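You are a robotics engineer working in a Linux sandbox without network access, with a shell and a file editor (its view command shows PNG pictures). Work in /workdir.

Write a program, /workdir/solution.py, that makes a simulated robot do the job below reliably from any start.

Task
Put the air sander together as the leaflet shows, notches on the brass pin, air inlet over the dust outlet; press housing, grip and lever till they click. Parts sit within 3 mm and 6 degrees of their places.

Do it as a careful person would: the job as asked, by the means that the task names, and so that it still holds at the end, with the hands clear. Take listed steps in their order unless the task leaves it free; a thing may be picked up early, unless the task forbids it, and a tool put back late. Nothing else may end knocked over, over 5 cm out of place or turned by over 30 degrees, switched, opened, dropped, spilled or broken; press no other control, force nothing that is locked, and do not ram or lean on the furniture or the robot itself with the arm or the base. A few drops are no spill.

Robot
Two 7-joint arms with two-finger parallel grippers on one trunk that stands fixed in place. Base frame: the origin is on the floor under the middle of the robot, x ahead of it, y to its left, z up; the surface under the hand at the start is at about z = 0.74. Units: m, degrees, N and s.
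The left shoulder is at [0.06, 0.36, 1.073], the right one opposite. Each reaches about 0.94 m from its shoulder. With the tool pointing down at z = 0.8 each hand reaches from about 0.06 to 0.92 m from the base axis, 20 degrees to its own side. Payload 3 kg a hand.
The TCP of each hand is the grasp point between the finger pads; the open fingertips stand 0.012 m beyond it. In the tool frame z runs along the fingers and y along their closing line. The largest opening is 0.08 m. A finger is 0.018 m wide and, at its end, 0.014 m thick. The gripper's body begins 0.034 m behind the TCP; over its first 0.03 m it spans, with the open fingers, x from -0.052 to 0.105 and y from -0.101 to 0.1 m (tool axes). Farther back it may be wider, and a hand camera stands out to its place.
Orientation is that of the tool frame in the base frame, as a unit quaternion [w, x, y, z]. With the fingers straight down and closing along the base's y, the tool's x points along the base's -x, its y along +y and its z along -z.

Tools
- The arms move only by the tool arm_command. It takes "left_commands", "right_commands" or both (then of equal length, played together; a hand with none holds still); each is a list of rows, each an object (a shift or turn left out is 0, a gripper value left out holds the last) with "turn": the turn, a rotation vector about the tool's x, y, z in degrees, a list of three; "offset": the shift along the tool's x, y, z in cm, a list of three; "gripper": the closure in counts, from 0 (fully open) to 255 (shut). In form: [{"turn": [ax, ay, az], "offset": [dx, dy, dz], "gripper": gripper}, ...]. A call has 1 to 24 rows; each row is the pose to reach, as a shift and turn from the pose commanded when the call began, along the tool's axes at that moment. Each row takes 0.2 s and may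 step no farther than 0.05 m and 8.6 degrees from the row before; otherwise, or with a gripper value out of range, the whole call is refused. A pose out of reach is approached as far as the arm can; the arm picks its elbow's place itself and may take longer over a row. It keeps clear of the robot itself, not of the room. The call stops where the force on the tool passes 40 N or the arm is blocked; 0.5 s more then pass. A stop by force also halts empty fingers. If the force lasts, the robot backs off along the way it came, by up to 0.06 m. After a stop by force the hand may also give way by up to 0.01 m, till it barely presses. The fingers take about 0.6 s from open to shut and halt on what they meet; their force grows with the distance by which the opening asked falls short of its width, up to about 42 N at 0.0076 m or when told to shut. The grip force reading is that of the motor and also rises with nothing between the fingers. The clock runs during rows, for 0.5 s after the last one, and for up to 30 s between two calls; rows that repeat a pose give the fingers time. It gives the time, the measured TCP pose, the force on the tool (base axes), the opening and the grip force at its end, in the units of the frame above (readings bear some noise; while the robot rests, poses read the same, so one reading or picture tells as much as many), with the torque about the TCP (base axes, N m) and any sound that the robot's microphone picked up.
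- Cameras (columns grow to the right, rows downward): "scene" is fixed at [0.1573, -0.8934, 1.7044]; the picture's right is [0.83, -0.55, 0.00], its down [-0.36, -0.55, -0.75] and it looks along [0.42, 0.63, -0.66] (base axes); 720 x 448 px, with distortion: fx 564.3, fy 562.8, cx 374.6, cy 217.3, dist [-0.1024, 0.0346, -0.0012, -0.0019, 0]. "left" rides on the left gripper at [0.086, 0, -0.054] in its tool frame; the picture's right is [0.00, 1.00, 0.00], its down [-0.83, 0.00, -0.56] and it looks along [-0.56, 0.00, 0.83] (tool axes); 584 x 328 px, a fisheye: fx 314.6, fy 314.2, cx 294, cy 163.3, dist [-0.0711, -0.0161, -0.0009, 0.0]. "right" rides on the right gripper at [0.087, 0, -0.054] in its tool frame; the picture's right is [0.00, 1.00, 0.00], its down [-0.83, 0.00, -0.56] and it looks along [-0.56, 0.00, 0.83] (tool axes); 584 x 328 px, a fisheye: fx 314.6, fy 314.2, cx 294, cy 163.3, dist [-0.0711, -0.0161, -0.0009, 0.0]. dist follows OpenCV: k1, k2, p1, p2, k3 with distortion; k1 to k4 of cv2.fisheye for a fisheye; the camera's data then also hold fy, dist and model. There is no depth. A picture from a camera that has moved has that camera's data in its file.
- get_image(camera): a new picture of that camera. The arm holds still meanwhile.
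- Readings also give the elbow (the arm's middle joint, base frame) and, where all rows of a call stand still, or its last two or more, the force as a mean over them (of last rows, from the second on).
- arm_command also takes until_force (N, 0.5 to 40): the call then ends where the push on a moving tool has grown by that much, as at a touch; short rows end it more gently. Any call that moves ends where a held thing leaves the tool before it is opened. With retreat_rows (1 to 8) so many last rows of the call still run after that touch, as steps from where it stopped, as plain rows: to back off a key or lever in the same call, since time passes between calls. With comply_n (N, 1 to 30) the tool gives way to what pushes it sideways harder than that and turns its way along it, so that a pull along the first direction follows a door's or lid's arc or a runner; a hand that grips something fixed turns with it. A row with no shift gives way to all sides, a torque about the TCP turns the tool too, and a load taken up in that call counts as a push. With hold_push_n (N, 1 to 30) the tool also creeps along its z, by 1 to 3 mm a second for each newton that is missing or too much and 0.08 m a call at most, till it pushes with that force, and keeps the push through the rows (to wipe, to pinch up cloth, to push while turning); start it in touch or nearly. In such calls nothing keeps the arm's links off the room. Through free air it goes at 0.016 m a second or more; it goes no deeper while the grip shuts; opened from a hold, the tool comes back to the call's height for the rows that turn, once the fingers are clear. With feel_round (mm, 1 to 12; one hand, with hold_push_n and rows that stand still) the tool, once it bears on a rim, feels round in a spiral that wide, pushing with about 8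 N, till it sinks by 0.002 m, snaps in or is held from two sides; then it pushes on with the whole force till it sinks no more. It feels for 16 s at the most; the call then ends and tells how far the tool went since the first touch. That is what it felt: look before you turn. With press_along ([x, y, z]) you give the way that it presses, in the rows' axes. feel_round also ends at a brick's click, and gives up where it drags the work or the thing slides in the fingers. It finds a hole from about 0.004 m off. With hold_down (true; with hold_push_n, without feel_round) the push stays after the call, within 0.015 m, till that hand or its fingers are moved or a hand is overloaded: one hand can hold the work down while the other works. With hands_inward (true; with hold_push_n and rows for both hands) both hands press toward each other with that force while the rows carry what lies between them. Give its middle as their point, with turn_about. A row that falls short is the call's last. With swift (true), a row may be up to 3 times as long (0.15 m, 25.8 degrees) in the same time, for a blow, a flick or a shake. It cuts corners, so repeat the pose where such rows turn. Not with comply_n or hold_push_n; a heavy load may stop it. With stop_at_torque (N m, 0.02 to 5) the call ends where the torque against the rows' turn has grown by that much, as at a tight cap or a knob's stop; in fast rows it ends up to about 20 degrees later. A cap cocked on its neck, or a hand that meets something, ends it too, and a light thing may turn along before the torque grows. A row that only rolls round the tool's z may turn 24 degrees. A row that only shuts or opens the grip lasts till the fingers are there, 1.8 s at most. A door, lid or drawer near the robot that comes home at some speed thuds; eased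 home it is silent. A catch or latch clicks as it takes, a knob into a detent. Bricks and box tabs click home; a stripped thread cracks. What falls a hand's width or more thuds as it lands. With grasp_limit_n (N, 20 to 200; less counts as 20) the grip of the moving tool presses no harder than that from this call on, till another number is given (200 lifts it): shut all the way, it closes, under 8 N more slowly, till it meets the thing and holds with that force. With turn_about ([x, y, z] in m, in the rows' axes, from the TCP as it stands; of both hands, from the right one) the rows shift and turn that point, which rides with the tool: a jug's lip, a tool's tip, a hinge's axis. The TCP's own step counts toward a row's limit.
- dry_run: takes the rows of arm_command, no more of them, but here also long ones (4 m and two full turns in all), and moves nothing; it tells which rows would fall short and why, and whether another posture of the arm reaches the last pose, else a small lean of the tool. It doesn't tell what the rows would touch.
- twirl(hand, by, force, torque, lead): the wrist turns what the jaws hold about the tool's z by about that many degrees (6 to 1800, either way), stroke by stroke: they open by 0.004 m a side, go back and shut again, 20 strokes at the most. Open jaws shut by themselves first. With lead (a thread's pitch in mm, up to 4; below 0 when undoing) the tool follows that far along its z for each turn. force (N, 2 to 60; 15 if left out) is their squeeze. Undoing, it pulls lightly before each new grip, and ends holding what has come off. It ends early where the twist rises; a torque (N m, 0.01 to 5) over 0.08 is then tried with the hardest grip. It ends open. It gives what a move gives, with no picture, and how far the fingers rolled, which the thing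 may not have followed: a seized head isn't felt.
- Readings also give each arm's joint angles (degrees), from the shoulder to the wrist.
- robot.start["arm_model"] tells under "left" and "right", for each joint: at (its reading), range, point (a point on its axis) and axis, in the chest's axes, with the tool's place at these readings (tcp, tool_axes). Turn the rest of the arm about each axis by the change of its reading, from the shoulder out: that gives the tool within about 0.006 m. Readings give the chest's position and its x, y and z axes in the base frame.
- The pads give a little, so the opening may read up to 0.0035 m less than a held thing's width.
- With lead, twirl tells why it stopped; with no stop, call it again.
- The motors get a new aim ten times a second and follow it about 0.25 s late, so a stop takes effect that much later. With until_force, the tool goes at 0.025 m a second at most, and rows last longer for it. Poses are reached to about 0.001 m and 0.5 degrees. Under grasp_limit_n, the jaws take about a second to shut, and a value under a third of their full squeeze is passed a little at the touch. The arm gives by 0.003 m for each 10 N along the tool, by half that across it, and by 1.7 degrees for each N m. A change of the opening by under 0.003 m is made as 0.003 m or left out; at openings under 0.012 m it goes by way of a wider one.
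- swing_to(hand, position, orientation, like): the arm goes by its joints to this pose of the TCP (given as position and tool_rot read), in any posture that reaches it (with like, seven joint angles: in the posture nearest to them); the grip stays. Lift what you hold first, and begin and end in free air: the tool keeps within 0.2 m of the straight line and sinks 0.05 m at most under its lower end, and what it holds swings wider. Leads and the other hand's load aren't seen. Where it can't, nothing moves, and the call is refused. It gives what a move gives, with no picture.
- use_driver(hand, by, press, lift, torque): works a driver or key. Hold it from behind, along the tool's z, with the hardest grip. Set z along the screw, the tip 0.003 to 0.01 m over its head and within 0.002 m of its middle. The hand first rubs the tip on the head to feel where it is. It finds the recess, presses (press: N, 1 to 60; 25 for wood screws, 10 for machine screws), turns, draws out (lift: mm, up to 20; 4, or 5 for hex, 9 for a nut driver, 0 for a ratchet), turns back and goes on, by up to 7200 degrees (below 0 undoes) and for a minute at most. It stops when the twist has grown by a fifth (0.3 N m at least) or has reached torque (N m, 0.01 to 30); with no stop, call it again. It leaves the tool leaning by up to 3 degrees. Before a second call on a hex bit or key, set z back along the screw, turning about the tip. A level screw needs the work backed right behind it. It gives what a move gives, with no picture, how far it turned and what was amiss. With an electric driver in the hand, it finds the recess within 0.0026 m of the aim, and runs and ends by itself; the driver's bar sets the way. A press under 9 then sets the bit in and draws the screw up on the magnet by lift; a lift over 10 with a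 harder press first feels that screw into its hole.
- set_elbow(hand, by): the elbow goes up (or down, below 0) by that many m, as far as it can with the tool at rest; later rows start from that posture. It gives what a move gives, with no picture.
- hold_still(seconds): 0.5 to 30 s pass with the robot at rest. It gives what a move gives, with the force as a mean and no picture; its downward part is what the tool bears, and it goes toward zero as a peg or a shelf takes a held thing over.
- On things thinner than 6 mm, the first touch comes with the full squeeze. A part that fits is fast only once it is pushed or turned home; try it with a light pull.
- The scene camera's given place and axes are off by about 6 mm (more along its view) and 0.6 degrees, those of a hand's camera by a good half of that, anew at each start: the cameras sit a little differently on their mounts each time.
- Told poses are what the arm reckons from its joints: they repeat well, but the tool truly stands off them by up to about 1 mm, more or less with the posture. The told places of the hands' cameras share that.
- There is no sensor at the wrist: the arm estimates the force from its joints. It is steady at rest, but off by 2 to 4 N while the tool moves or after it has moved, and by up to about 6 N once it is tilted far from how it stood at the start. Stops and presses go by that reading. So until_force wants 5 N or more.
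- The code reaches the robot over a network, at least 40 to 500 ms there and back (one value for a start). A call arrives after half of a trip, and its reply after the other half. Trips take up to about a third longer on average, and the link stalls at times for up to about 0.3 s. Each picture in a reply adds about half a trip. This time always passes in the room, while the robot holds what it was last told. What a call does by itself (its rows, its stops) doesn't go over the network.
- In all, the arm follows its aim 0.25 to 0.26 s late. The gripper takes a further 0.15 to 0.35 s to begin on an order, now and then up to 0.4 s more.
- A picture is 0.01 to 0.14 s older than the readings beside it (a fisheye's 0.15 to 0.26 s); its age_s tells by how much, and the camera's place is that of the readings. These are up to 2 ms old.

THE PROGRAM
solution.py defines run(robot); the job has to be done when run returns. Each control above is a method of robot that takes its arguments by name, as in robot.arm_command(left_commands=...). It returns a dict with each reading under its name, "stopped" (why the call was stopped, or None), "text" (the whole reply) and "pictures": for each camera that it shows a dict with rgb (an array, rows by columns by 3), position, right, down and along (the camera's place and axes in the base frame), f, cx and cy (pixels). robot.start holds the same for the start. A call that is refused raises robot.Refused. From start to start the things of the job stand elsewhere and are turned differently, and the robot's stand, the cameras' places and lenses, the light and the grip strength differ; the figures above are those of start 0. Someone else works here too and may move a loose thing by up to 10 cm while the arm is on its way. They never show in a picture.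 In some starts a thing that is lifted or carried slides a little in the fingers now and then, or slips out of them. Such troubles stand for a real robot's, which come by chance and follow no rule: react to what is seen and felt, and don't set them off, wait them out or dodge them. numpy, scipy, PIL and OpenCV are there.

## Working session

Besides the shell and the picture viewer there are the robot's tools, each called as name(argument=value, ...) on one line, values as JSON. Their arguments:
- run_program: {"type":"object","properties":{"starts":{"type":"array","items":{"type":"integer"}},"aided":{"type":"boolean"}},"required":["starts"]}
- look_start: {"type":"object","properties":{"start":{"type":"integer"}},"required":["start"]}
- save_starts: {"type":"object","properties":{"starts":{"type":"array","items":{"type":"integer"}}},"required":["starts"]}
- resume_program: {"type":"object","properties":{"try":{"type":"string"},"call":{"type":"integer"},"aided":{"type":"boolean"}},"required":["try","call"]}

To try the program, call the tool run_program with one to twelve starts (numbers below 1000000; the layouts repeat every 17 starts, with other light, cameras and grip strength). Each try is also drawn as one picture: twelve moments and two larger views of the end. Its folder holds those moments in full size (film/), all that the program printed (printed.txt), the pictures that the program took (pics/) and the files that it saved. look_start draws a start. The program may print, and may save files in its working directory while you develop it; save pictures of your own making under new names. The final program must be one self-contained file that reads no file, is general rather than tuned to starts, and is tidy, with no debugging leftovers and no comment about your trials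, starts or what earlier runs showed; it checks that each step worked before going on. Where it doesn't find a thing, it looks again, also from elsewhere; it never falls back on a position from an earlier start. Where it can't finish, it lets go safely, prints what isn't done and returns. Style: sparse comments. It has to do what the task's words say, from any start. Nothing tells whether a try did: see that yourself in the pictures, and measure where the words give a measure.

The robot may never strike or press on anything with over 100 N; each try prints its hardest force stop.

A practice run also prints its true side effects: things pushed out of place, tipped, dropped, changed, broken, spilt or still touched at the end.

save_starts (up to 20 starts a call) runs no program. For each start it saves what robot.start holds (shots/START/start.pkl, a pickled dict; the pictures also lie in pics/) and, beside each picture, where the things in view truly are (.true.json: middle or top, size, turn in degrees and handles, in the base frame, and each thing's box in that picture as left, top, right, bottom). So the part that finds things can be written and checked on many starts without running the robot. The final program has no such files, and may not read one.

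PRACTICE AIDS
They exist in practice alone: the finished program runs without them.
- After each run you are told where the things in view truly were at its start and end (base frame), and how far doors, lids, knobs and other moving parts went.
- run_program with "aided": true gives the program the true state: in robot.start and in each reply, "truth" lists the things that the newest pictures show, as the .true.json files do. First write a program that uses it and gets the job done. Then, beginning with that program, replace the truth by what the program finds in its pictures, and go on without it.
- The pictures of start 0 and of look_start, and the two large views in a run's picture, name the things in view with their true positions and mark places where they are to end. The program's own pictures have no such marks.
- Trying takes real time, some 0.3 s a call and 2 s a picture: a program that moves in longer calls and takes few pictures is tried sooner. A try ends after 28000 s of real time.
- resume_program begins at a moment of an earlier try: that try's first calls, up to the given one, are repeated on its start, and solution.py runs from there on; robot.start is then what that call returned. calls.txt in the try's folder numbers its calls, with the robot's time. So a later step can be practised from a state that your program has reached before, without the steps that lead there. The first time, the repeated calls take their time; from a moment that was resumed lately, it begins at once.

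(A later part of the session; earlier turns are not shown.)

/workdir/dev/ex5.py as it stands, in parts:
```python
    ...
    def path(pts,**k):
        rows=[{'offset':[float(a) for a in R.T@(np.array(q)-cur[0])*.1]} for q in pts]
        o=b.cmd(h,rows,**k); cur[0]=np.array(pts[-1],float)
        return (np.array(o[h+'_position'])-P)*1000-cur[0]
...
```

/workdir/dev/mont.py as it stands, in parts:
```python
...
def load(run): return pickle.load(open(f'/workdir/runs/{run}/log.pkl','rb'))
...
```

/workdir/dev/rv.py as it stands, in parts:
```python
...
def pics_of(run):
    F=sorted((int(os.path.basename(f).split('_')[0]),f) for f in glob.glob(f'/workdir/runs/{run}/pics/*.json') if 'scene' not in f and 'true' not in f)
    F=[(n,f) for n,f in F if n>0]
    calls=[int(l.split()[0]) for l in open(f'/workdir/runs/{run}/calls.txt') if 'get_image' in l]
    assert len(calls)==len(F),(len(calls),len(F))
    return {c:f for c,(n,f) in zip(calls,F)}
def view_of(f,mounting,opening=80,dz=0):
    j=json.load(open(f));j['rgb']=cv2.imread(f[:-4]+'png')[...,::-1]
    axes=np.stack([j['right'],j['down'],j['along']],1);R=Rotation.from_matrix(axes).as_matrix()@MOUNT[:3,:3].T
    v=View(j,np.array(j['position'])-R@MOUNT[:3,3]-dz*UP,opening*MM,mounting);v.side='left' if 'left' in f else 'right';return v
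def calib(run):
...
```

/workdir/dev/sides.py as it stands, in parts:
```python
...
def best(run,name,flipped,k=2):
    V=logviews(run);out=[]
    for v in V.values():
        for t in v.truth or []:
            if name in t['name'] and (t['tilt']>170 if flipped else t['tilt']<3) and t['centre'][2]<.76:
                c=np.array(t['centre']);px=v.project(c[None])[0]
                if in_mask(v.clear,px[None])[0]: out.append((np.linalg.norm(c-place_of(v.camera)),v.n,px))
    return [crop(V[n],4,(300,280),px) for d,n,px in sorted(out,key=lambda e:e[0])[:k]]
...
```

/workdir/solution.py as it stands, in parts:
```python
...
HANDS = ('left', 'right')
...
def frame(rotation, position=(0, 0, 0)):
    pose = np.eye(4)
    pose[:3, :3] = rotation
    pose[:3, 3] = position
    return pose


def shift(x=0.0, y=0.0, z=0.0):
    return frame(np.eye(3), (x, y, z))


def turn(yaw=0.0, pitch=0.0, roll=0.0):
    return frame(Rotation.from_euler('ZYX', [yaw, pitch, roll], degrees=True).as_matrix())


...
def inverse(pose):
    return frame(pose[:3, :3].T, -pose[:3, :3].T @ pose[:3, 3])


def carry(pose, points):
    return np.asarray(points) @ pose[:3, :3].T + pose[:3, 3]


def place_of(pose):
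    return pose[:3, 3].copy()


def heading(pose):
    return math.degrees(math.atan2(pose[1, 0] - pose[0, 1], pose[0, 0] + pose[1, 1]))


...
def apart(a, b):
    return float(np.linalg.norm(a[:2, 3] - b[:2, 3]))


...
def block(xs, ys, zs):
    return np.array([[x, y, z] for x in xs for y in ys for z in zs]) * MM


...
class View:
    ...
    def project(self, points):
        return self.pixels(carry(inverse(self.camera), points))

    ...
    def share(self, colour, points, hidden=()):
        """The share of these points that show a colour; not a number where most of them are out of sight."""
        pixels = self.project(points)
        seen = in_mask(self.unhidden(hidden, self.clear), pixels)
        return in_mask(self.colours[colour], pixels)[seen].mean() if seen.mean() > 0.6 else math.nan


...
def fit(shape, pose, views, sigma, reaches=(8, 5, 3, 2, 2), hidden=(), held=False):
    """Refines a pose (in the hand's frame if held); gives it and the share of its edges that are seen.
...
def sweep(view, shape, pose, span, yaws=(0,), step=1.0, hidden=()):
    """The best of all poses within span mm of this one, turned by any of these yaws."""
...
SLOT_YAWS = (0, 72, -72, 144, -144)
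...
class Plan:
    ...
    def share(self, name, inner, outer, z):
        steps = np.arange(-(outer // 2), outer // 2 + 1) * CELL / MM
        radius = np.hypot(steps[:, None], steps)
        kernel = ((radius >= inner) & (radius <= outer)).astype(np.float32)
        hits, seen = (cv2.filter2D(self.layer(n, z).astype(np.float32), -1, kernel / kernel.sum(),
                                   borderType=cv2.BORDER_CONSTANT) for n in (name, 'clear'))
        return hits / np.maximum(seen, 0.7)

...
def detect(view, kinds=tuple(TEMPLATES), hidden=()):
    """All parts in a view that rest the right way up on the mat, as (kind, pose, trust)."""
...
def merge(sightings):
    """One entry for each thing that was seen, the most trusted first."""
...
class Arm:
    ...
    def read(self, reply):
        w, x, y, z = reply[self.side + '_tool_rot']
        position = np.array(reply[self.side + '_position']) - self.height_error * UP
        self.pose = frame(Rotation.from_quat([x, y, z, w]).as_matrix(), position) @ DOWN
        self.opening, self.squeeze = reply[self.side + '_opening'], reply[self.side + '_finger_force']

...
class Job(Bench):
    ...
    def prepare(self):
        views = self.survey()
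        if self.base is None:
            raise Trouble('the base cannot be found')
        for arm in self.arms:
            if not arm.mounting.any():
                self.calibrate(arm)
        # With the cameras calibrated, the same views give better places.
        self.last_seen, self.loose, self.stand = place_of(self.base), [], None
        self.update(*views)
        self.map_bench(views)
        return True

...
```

View /workdir/dev/c.png

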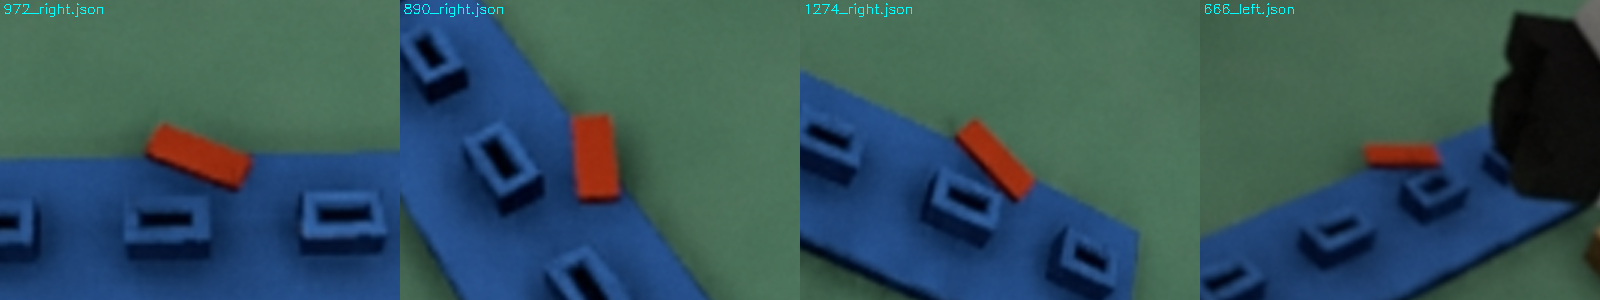

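View /workdir/dev/a.png

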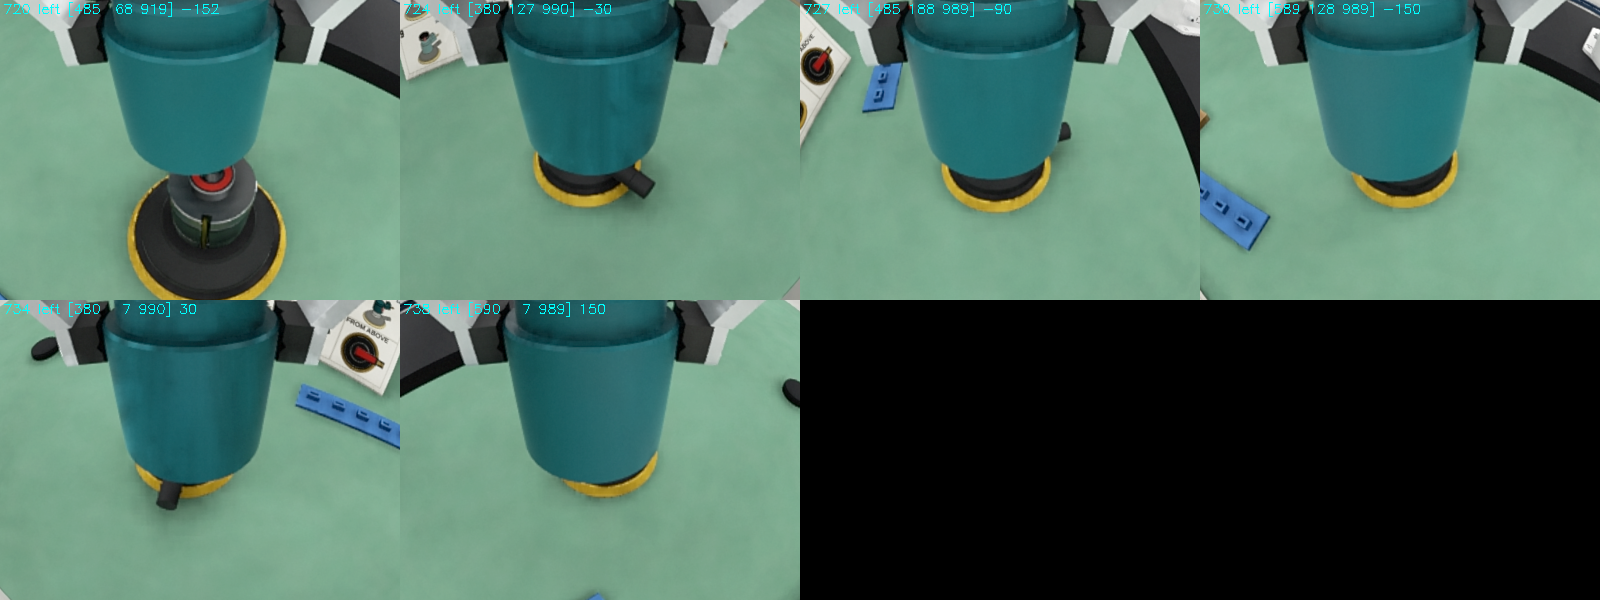

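```bash
cd /workdir; cmp solution.py dev/final_v3.py && cmp solution.py runs/039_start144/solution.py && echo same; wc -l solution.py; ls runs | tail -15; cat dev/chk.py; echo ----; cat dev/rv.py
```

```text
same
2308 solution.py
038_start4
038_start6
038_start9
039_start133
039_start134
039_start135
039_start136
039_start137
039_start138
039_start139
039_start140
039_start141
039_start142
039_start143
039_start144
from rv import *
A=[];B=[]
for run in sorted(os.path.basename(r) for r in glob.glob('/workdir/runs/039_*')):
    P,cal,base=calib(run);last=base;best=None;top=None
    for c in sorted(P):
        s='left' if 'left' in os.path.basename(P[c]) else 'right'
        j=json.load(open(P[c]))
        if c<100 or j['position'][2]>1.0: continue
        v=view_of(P[c],cal[s][0],14,cal[s][1])
        if apart(v.hand,last)>.09 or v.hand[2,3]<.85: continue
        g=sweep(v,base_edges,last,9,step=1.5);p,sh=fit(base_edges,g,[v],(3,3,0,0,0,1),(6,3,2))
        if sh<.7:
            d=merge(detect(v,('base',)))
            if not d: continue
            p,sh=fit(base_edges,frame(last[:3,:3],place_of(d[0][1])),[v],(3,3,0,0,0,1),(6,3,2))
            if sh<.7: continue
        last=p
        r,s2=fit(rotor_edges,p@shift(z=.05),[v],(1,1,0,0,0,3),(4,3,2))
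        if s2>.7 and apart(v.hand,p)<.04 and v.hand[2,3]<.92:
            red=[v.share('red',carry(r@turn(y),block(np.linspace(9.5,15,8),(0,),(25,)))) for y in SLOT_YAWS]
            key=(sum(x>.6 for x in red),-v.hand[2,3].round(2),c)
            if best is None or key>best[0]: best=(key,v,p,heading(inverse(p)@r))
        b,s3=fit(bearing_edges,p@shift(z=.086),[v],(1,1,1,0,0,0),(4,3,2))
        if s3>.5 and (top is None or v.hand[2,3]<top[1].hand[2,3]+.004): top=(c,v,p)
    def crop(v,p,z,label):
        q=v.project(carry(p,np.array([[0,0,z]])))[0];k=3.0;M=np.array([[-k,0,130+k*q[0]],[0,-k,115+k*q[1]]])
        im=cv2.warpAffine((255*(v.image.clip(0,255)/255)**.8)[...,::-1].astype(np.uint8),M,(260,230),flags=cv2.INTER_CUBIC);cv2.putText(im,label,(3,13),0,.45,(255,255,0),1);return im
    print(run,'slots red',best[0][0],'call',best[0][2],'rotor turn',round(best[3],1))
    A.append(crop(best[1],best[2],.072,f'{run[4:]} c{best[0][2]}'));B.append(crop(top[1],top[2],.08,f'{run[4:]} c{top[0]}') if top else np.zeros((230,260,3),np.uint8))
sheet(A[:6]+B[:6]+A[6:]+B[6:],6,'/workdir/dev/c.png')
----
# views from a run without a log
from dv import *
import glob
def pics_of(run):
    F=sorted((int(os.path.basename(f).split('_')[0]),f) for f in glob.glob(f'/workdir/runs/{run}/pics/*.json') if 'scene' not in f and 'true' not in f)
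    F=[(n,f) for n,f in F if n>0]
    calls=[int(l.split()[0]) for l in open(f'/workdir/runs/{run}/calls.txt') if 'get_image' in l]
    assert len(calls)==len(F),(len(calls),len(F))
    return {c:f for c,(n,f) in zip(calls,F)}
def view_of(f,mounting,opening=80,dz=0):
    j=json.load(open(f));j['rgb']=cv2.imread(f[:-4]+'png')[...,::-1]
    axes=np.stack([j['right'],j['down'],j['along']],1);R=Rotation.from_matrix(axes).as_matrix()@MOUNT[:3,:3].T
    v=View(j,np.array(j['position'])-R@MOUNT[:3,3]-dz*UP,opening*MM,mounting);v.side='left' if 'left' in f else 'right';return v
def calib(run):
    P=pics_of(run);C=sorted(P);out={}
    S=[view_of(P[c],np.zeros(6)) for c in C[:6]]
    base=[s for s in merge([s for v in S for s in detect(v,('base',))])][0][1];k=6
    for side in HANDS:
        m=np.zeros(6);views=[];poses=[]
        while side in P[C[k]] and len(views)<8:
            v=view_of(P[C[k]],m);g=sweep(v,bare_base_edges,base,12,step=2);f,s=fit(bare_base_edges,g,[v],(5,5,5,1,1,0))
            if s<.5 or apart(v.hand,base)>.06: break
            views.append(v);poses.append(f);k+=1
        yaws=range(0,360,3);yaw=yaws[np.argmax([sum(contrast(v,pointer_edges,p@turn(y))[0] for v,p in zip(views,poses)) for y in yaws])]
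        b,s=calibrate_camera(views,[p@turn(yaw) for p in poses],base@turn(yaw));out[side]=(m,b[2,3]-TABLE);base=on_table('base',b[:2,3],heading(b))
    return P,out,base
```

```bash
cd /workdir; for d in runs/039_start*; do echo "== $d"; cat $d/printed.txt | head -40; done
```

```text
== runs/039_start133
the base is not where it was
the sander is assembled
== runs/039_start134
the sander is assembled
== runs/039_start135
the housing is not where it was
the sander is assembled
== runs/039_start136
the sander is assembled
== runs/039_start137
the plate has slipped out of the fingers
the rotor is not where it was
the rotor does not go on
the sander is assembled
== runs/039_start138
the sander is assembled
== runs/039_start139
the sander is assembled
== runs/039_start140
the cylinder is not where it was
the sander is assembled
== runs/039_start141
the sander is assembled
== runs/039_start142
the plate has slipped out of the fingers
the rotor is not where it was
the bearing has slid in the fingers
the lever has slipped out of the fingers
the sander is assembled
== runs/039_start143
the vane has slipped out of the fingers
the sander is assembled
== runs/039_start144
the cylinder is not where it was
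the cylinder has slipped out of the fingers
the sander is assembled
```

```bash
cd /workdir/dev; cp /workdir/solution.py /tmp/solution_backup.py; cat > chk2.py <<'EOF'
from rv import *
import sys,pickle
run=sys.argv[1]
try:
    P,cal,base=calib(run);how='calibrated'
except Exception as e:
    P=pics_of(run);C=sorted(P);cal={s:(np.zeros(6),0) for s in HANDS};how='nominal'
    S=[view_of(P[c],np.zeros(6)) for c in C[:6]]
    base=merge([s for v in S for s in detect(v,('base',))])[0][1]
last=base;best=None;top=None
for c in sorted(P):
    s='left' if 'left' in os.path.basename(P[c]) else 'right'
    j=json.load(open(P[c]))
    if c<100 or j['position'][2]>1.0: continue
    v=view_of(P[c],cal[s][0],14,cal[s][1])
    if apart(v.hand,last)>.12 or v.hand[2,3]<.85: continue
    try:
        g=sweep(v,base_edges,last,9,step=1.5);p,sh=fit(base_edges,g,[v],(3,3,0,0,0,1),(6,3,2))
        if sh<.7:
            d=merge(detect(v,('base',)))
            if not d: continue
            p,sh=fit(base_edges,frame(last[:3,:3],place_of(d[0][1])),[v],(3,3,0,0,0,1),(6,3,2))
            if sh<.7: continue
        last=p
        r,s2=fit(rotor_edges,p@shift(z=.05),[v],(1,1,0,0,0,3),(4,3,2))
        if s2>.7 and apart(v.hand,p)<.04 and v.hand[2,3]<.92:
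            red=[v.share('red',carry(r@turn(y),block(np.linspace(9.5,15,8),(0,),(25,)))) for y in SLOT_YAWS]
            key=(sum(x>.6 for x in red),-v.hand[2,3].round(2),c)
            if best is None or key>best[0]: best=(key,v,p,heading(inverse(p)@r))
        b,s3=fit(bearing_edges,p@shift(z=.086),[v],(1,1,1,0,0,0),(4,3,2))
        if s3>.5 and (top is None or v.hand[2,3]<top[1].hand[2,3]+.004): top=(c,v,p)
    except Exception as e:
        continue
def crop(v,p,z,label):
    q=v.project(carry(p,np.array([[0,0,z]])))[0];k=3.0;M=np.array([[-k,0,130+k*q[0]],[0,-k,115+k*q[1]]])
    im=cv2.warpAffine((255*(v.image.clip(0,255)/255)**.8)[...,::-1].astype(np.uint8),M,(260,230),flags=cv2.INTER_CUBIC);cv2.putText(im,label,(3,13),0,.45,(255,255,0),1);return im
Z=np.zeros((230,260,3),np.uint8)
print(run,how,'slots red',best and best[0][0],'call',best and best[0][2],'rotor turn',best and round(best[3],1),'bearing call',top and top[0])
pickle.dump((crop(best[1],best[2],.072,f'{run[4:]} c{best[0][2]}') if best else Z,crop(top[1],top[2],.08,f'{run[4:]} c{top[0]}') if top else Z),open(f'/tmp/chk_{run}.pkl','wb'))
EOF
nproc; ls ../runs | grep ^039_ | OMP_NUM_THREADS=1 timeout 550 xargs -P 4 -n 1 python3 chk2.py 2>&1 | tail -30
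python3 - <<'EOF'
import pickle,glob,numpy as np,cv2
R=[pickle.load(open(f,'rb')) for f in sorted(glob.glob('/tmp/chk_039_*.pkl'))]
print(len(R))
Z=np.zeros((230,260,3),np.uint8)
while len(R)<12:R.append((Z,Z))
rows=[np.hstack([r[k] for r in R[a:a+6]]) for a in (0,6) for k in (0,1)]
cv2.imwrite('/workdir/dev/hidden039.png',np.vstack(rows))
EOF
cmp /workdir/solution.py final_v3.py && echo same
```

```text
2
039_start136 calibrated slots red 5 call 350 rotor turn -0.2 bearing call 426
039_start134 calibrated slots red 5 call 321 rotor turn -1.2 bearing call 422
039_start135 calibrated slots red 5 call 326 rotor turn -0.4 bearing call 435
039_start133 nominal slots red 5 call 425 rotor turn 0.0 bearing call None
039_start138 calibrated slots red 5 call 329 rotor turn -0.6 bearing call 399
039_start137 calibrated slots red 5 call 443 rotor turn 0.3 bearing call 495
039_start139 calibrated slots red 5 call 334 rotor turn -0.5 bearing call 408
039_start140 calibrated slots red 5 call 334 rotor turn 0.4 bearing call 407
039_start143 calibrated slots red 5 call 397 rotor turn -0.1 bearing call 467
039_start141 calibrated slots red 5 call 338 rotor turn 0.3 bearing call 414
039_start142 calibrated slots red 5 call 461 rotor turn -1.2 bearing call 584
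039_start144 calibrated slots red 5 call 373 rotor turn 0.4 bearing call 488
12
same
```

View /workdir/dev/hidden039.png

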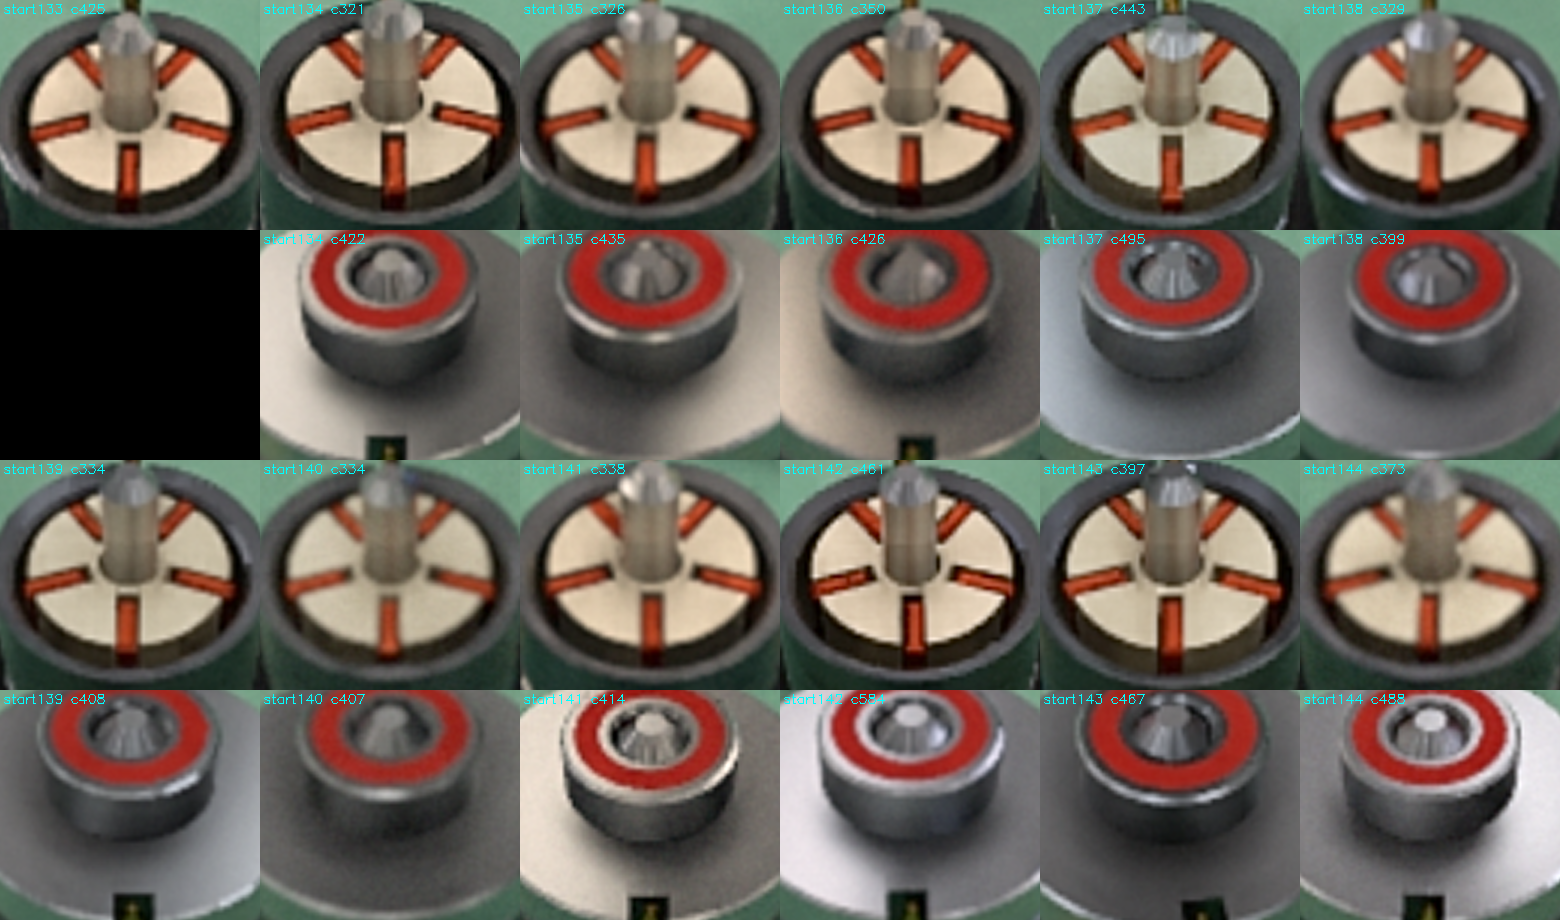

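```bash
cd /workdir; grep -nE "^(import|from) " solution.py; echo "-- file io / truth / debugging:"; grep -nE "\bopen\(|imread|imwrite|pickle|np\.(load|save)|truth|\.true|debug|TODO|trace" solution.py; echo "-- comments:"; grep -nE "#" solution.py | head -40; echo "-- mentions of trials:"; grep -niE "start [0-9]|trial|earlier run|practice" solution.py; python3 -c "import ast;t=ast.parse(open('solution.py').read());print([n.name for n in t.body if isinstance(n,ast.FunctionDef) and n.name=='run'])"; cmp solution.py runs/039_start133/solution.py && echo "same as the file that ran"
```

```text
2:import heapq
3:import itertools
4:import math
5:import re
6:from collections import namedtuple
7:from contextlib import suppress
8:from functools import lru_cache, partial
10:import cv2
11:import numpy as np
12:from scipy import ndimage
13:from scipy.spatial import ConvexHull
14:from scipy.spatial.transform import Rotation
-- file io / truth / debugging:
348:def trace(view, edges, pixels, normals, reach):
403:                              *trace(view, edges, pixels, normals, reach)))
420:    found, weights = trace(view, edges, pixels, normals, 2)
959:            marks.append((view, edges[:, :3], normals, *trace(view, edges, pixels, normals, 3)))
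-- comments:
39:# A picture that cannot be evaluated is a reason to try again, like any other trouble.
43:# ---------------------------------------------------------------- poses (4 x 4 matrices)
100:# A hand's frame is its tool frame flipped by DOWN: z points up the fingers, x away from the camera.
153:# ---------------------------------------------------------------- pictures
255:# ---------------------------------------------------------------- model edges
256:# An edge sample is a row: point, tangent, outward direction, and a cue. The cue weighs
257:# red, green and blue so that it drops from the inside of the edge to the outside;
258:# its last entry is 1 where only the hue counts.
333:# ---------------------------------------------------------------- fitting a model to pictures
363:    # The edge itself lies where the two sides' colours mix fastest.
448:# ---------------------------------------------------------------- the parts
449:# Sizes are in mm. A part's frame has its origin on its axis at its underside; x points
450:# away from the notch, along the dust outlet or air inlet, and to the lever's plug end.
489:# Only the faces of these parts have a colour of their own; their sides mirror the mat.
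622:# ---------------------------------------------------------------- finding things on the bench
632:# Colour, inner and outer radius, height, and the least share of that ring that shows the colour.
902:    # Where nothing fits well, the part may lean on something.
939:    # The leaflet leans back from its white lower edge; other tall things count as upright.
973:# ---------------------------------------------------------------- the arms
1015:        # The last joint sits beside the one before it; where the wrist is nearly straight, on its outer side.
1174:# ---------------------------------------------------------------- choosing grips
1178:# The hand as boxes that are open upward (mm): back, front, half width and bottom. A finger's width counts from its pad.
1183:# Height of the TCP on the part, and the opening that is read while it is held (mm).
1190:# A part's seat in the base's frame, and how far above it (mm) the part first engages, is let go,
1191:# and may still stand once it is on. The vanes with the most room to slide outward go in last.
1211:# pick: the hand in the frame of the lying part; held: the part in the hand's frame; width and opening:
1212:# the fingers' gap on the part and on the way to it (mm); twirl: the part's turn on its seat;
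1213:# play: how much wider the gap may stay where the part's lie in the fingers is left to chance.
1263:        # The fingers sit outward of the vane's middle to clear the shaft. A leaning hand tips the vane upright in it.
1278:        # The fingers have to pass beside the pin and the lever's socket.
1297:            # Closing fingers turn a lying vane into line with them.
1367:                # On a curved side the pads have to reach well past the middle.
1434:# ---------------------------------------------------------------- the bench and the hands on it
1833:            # Only the dust outlet tells how a base that has moved is turned.
1850:# ---------------------------------------------------------------- the job
1957:                # A place that fresh looks from two sides keep showing outweighs this one look.
1973:        # For a vane that lies flat the fingertips go down till they touch.
1988:        # The palm grip is soft, so it gets only a light squeeze, and time to spring back.
2083:        # A lever that points at the camera hides what is below it.
2254:        # With the cameras calibrated, the same views give better places.
-- mentions of trials:
['run']
same as the file that ran
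```

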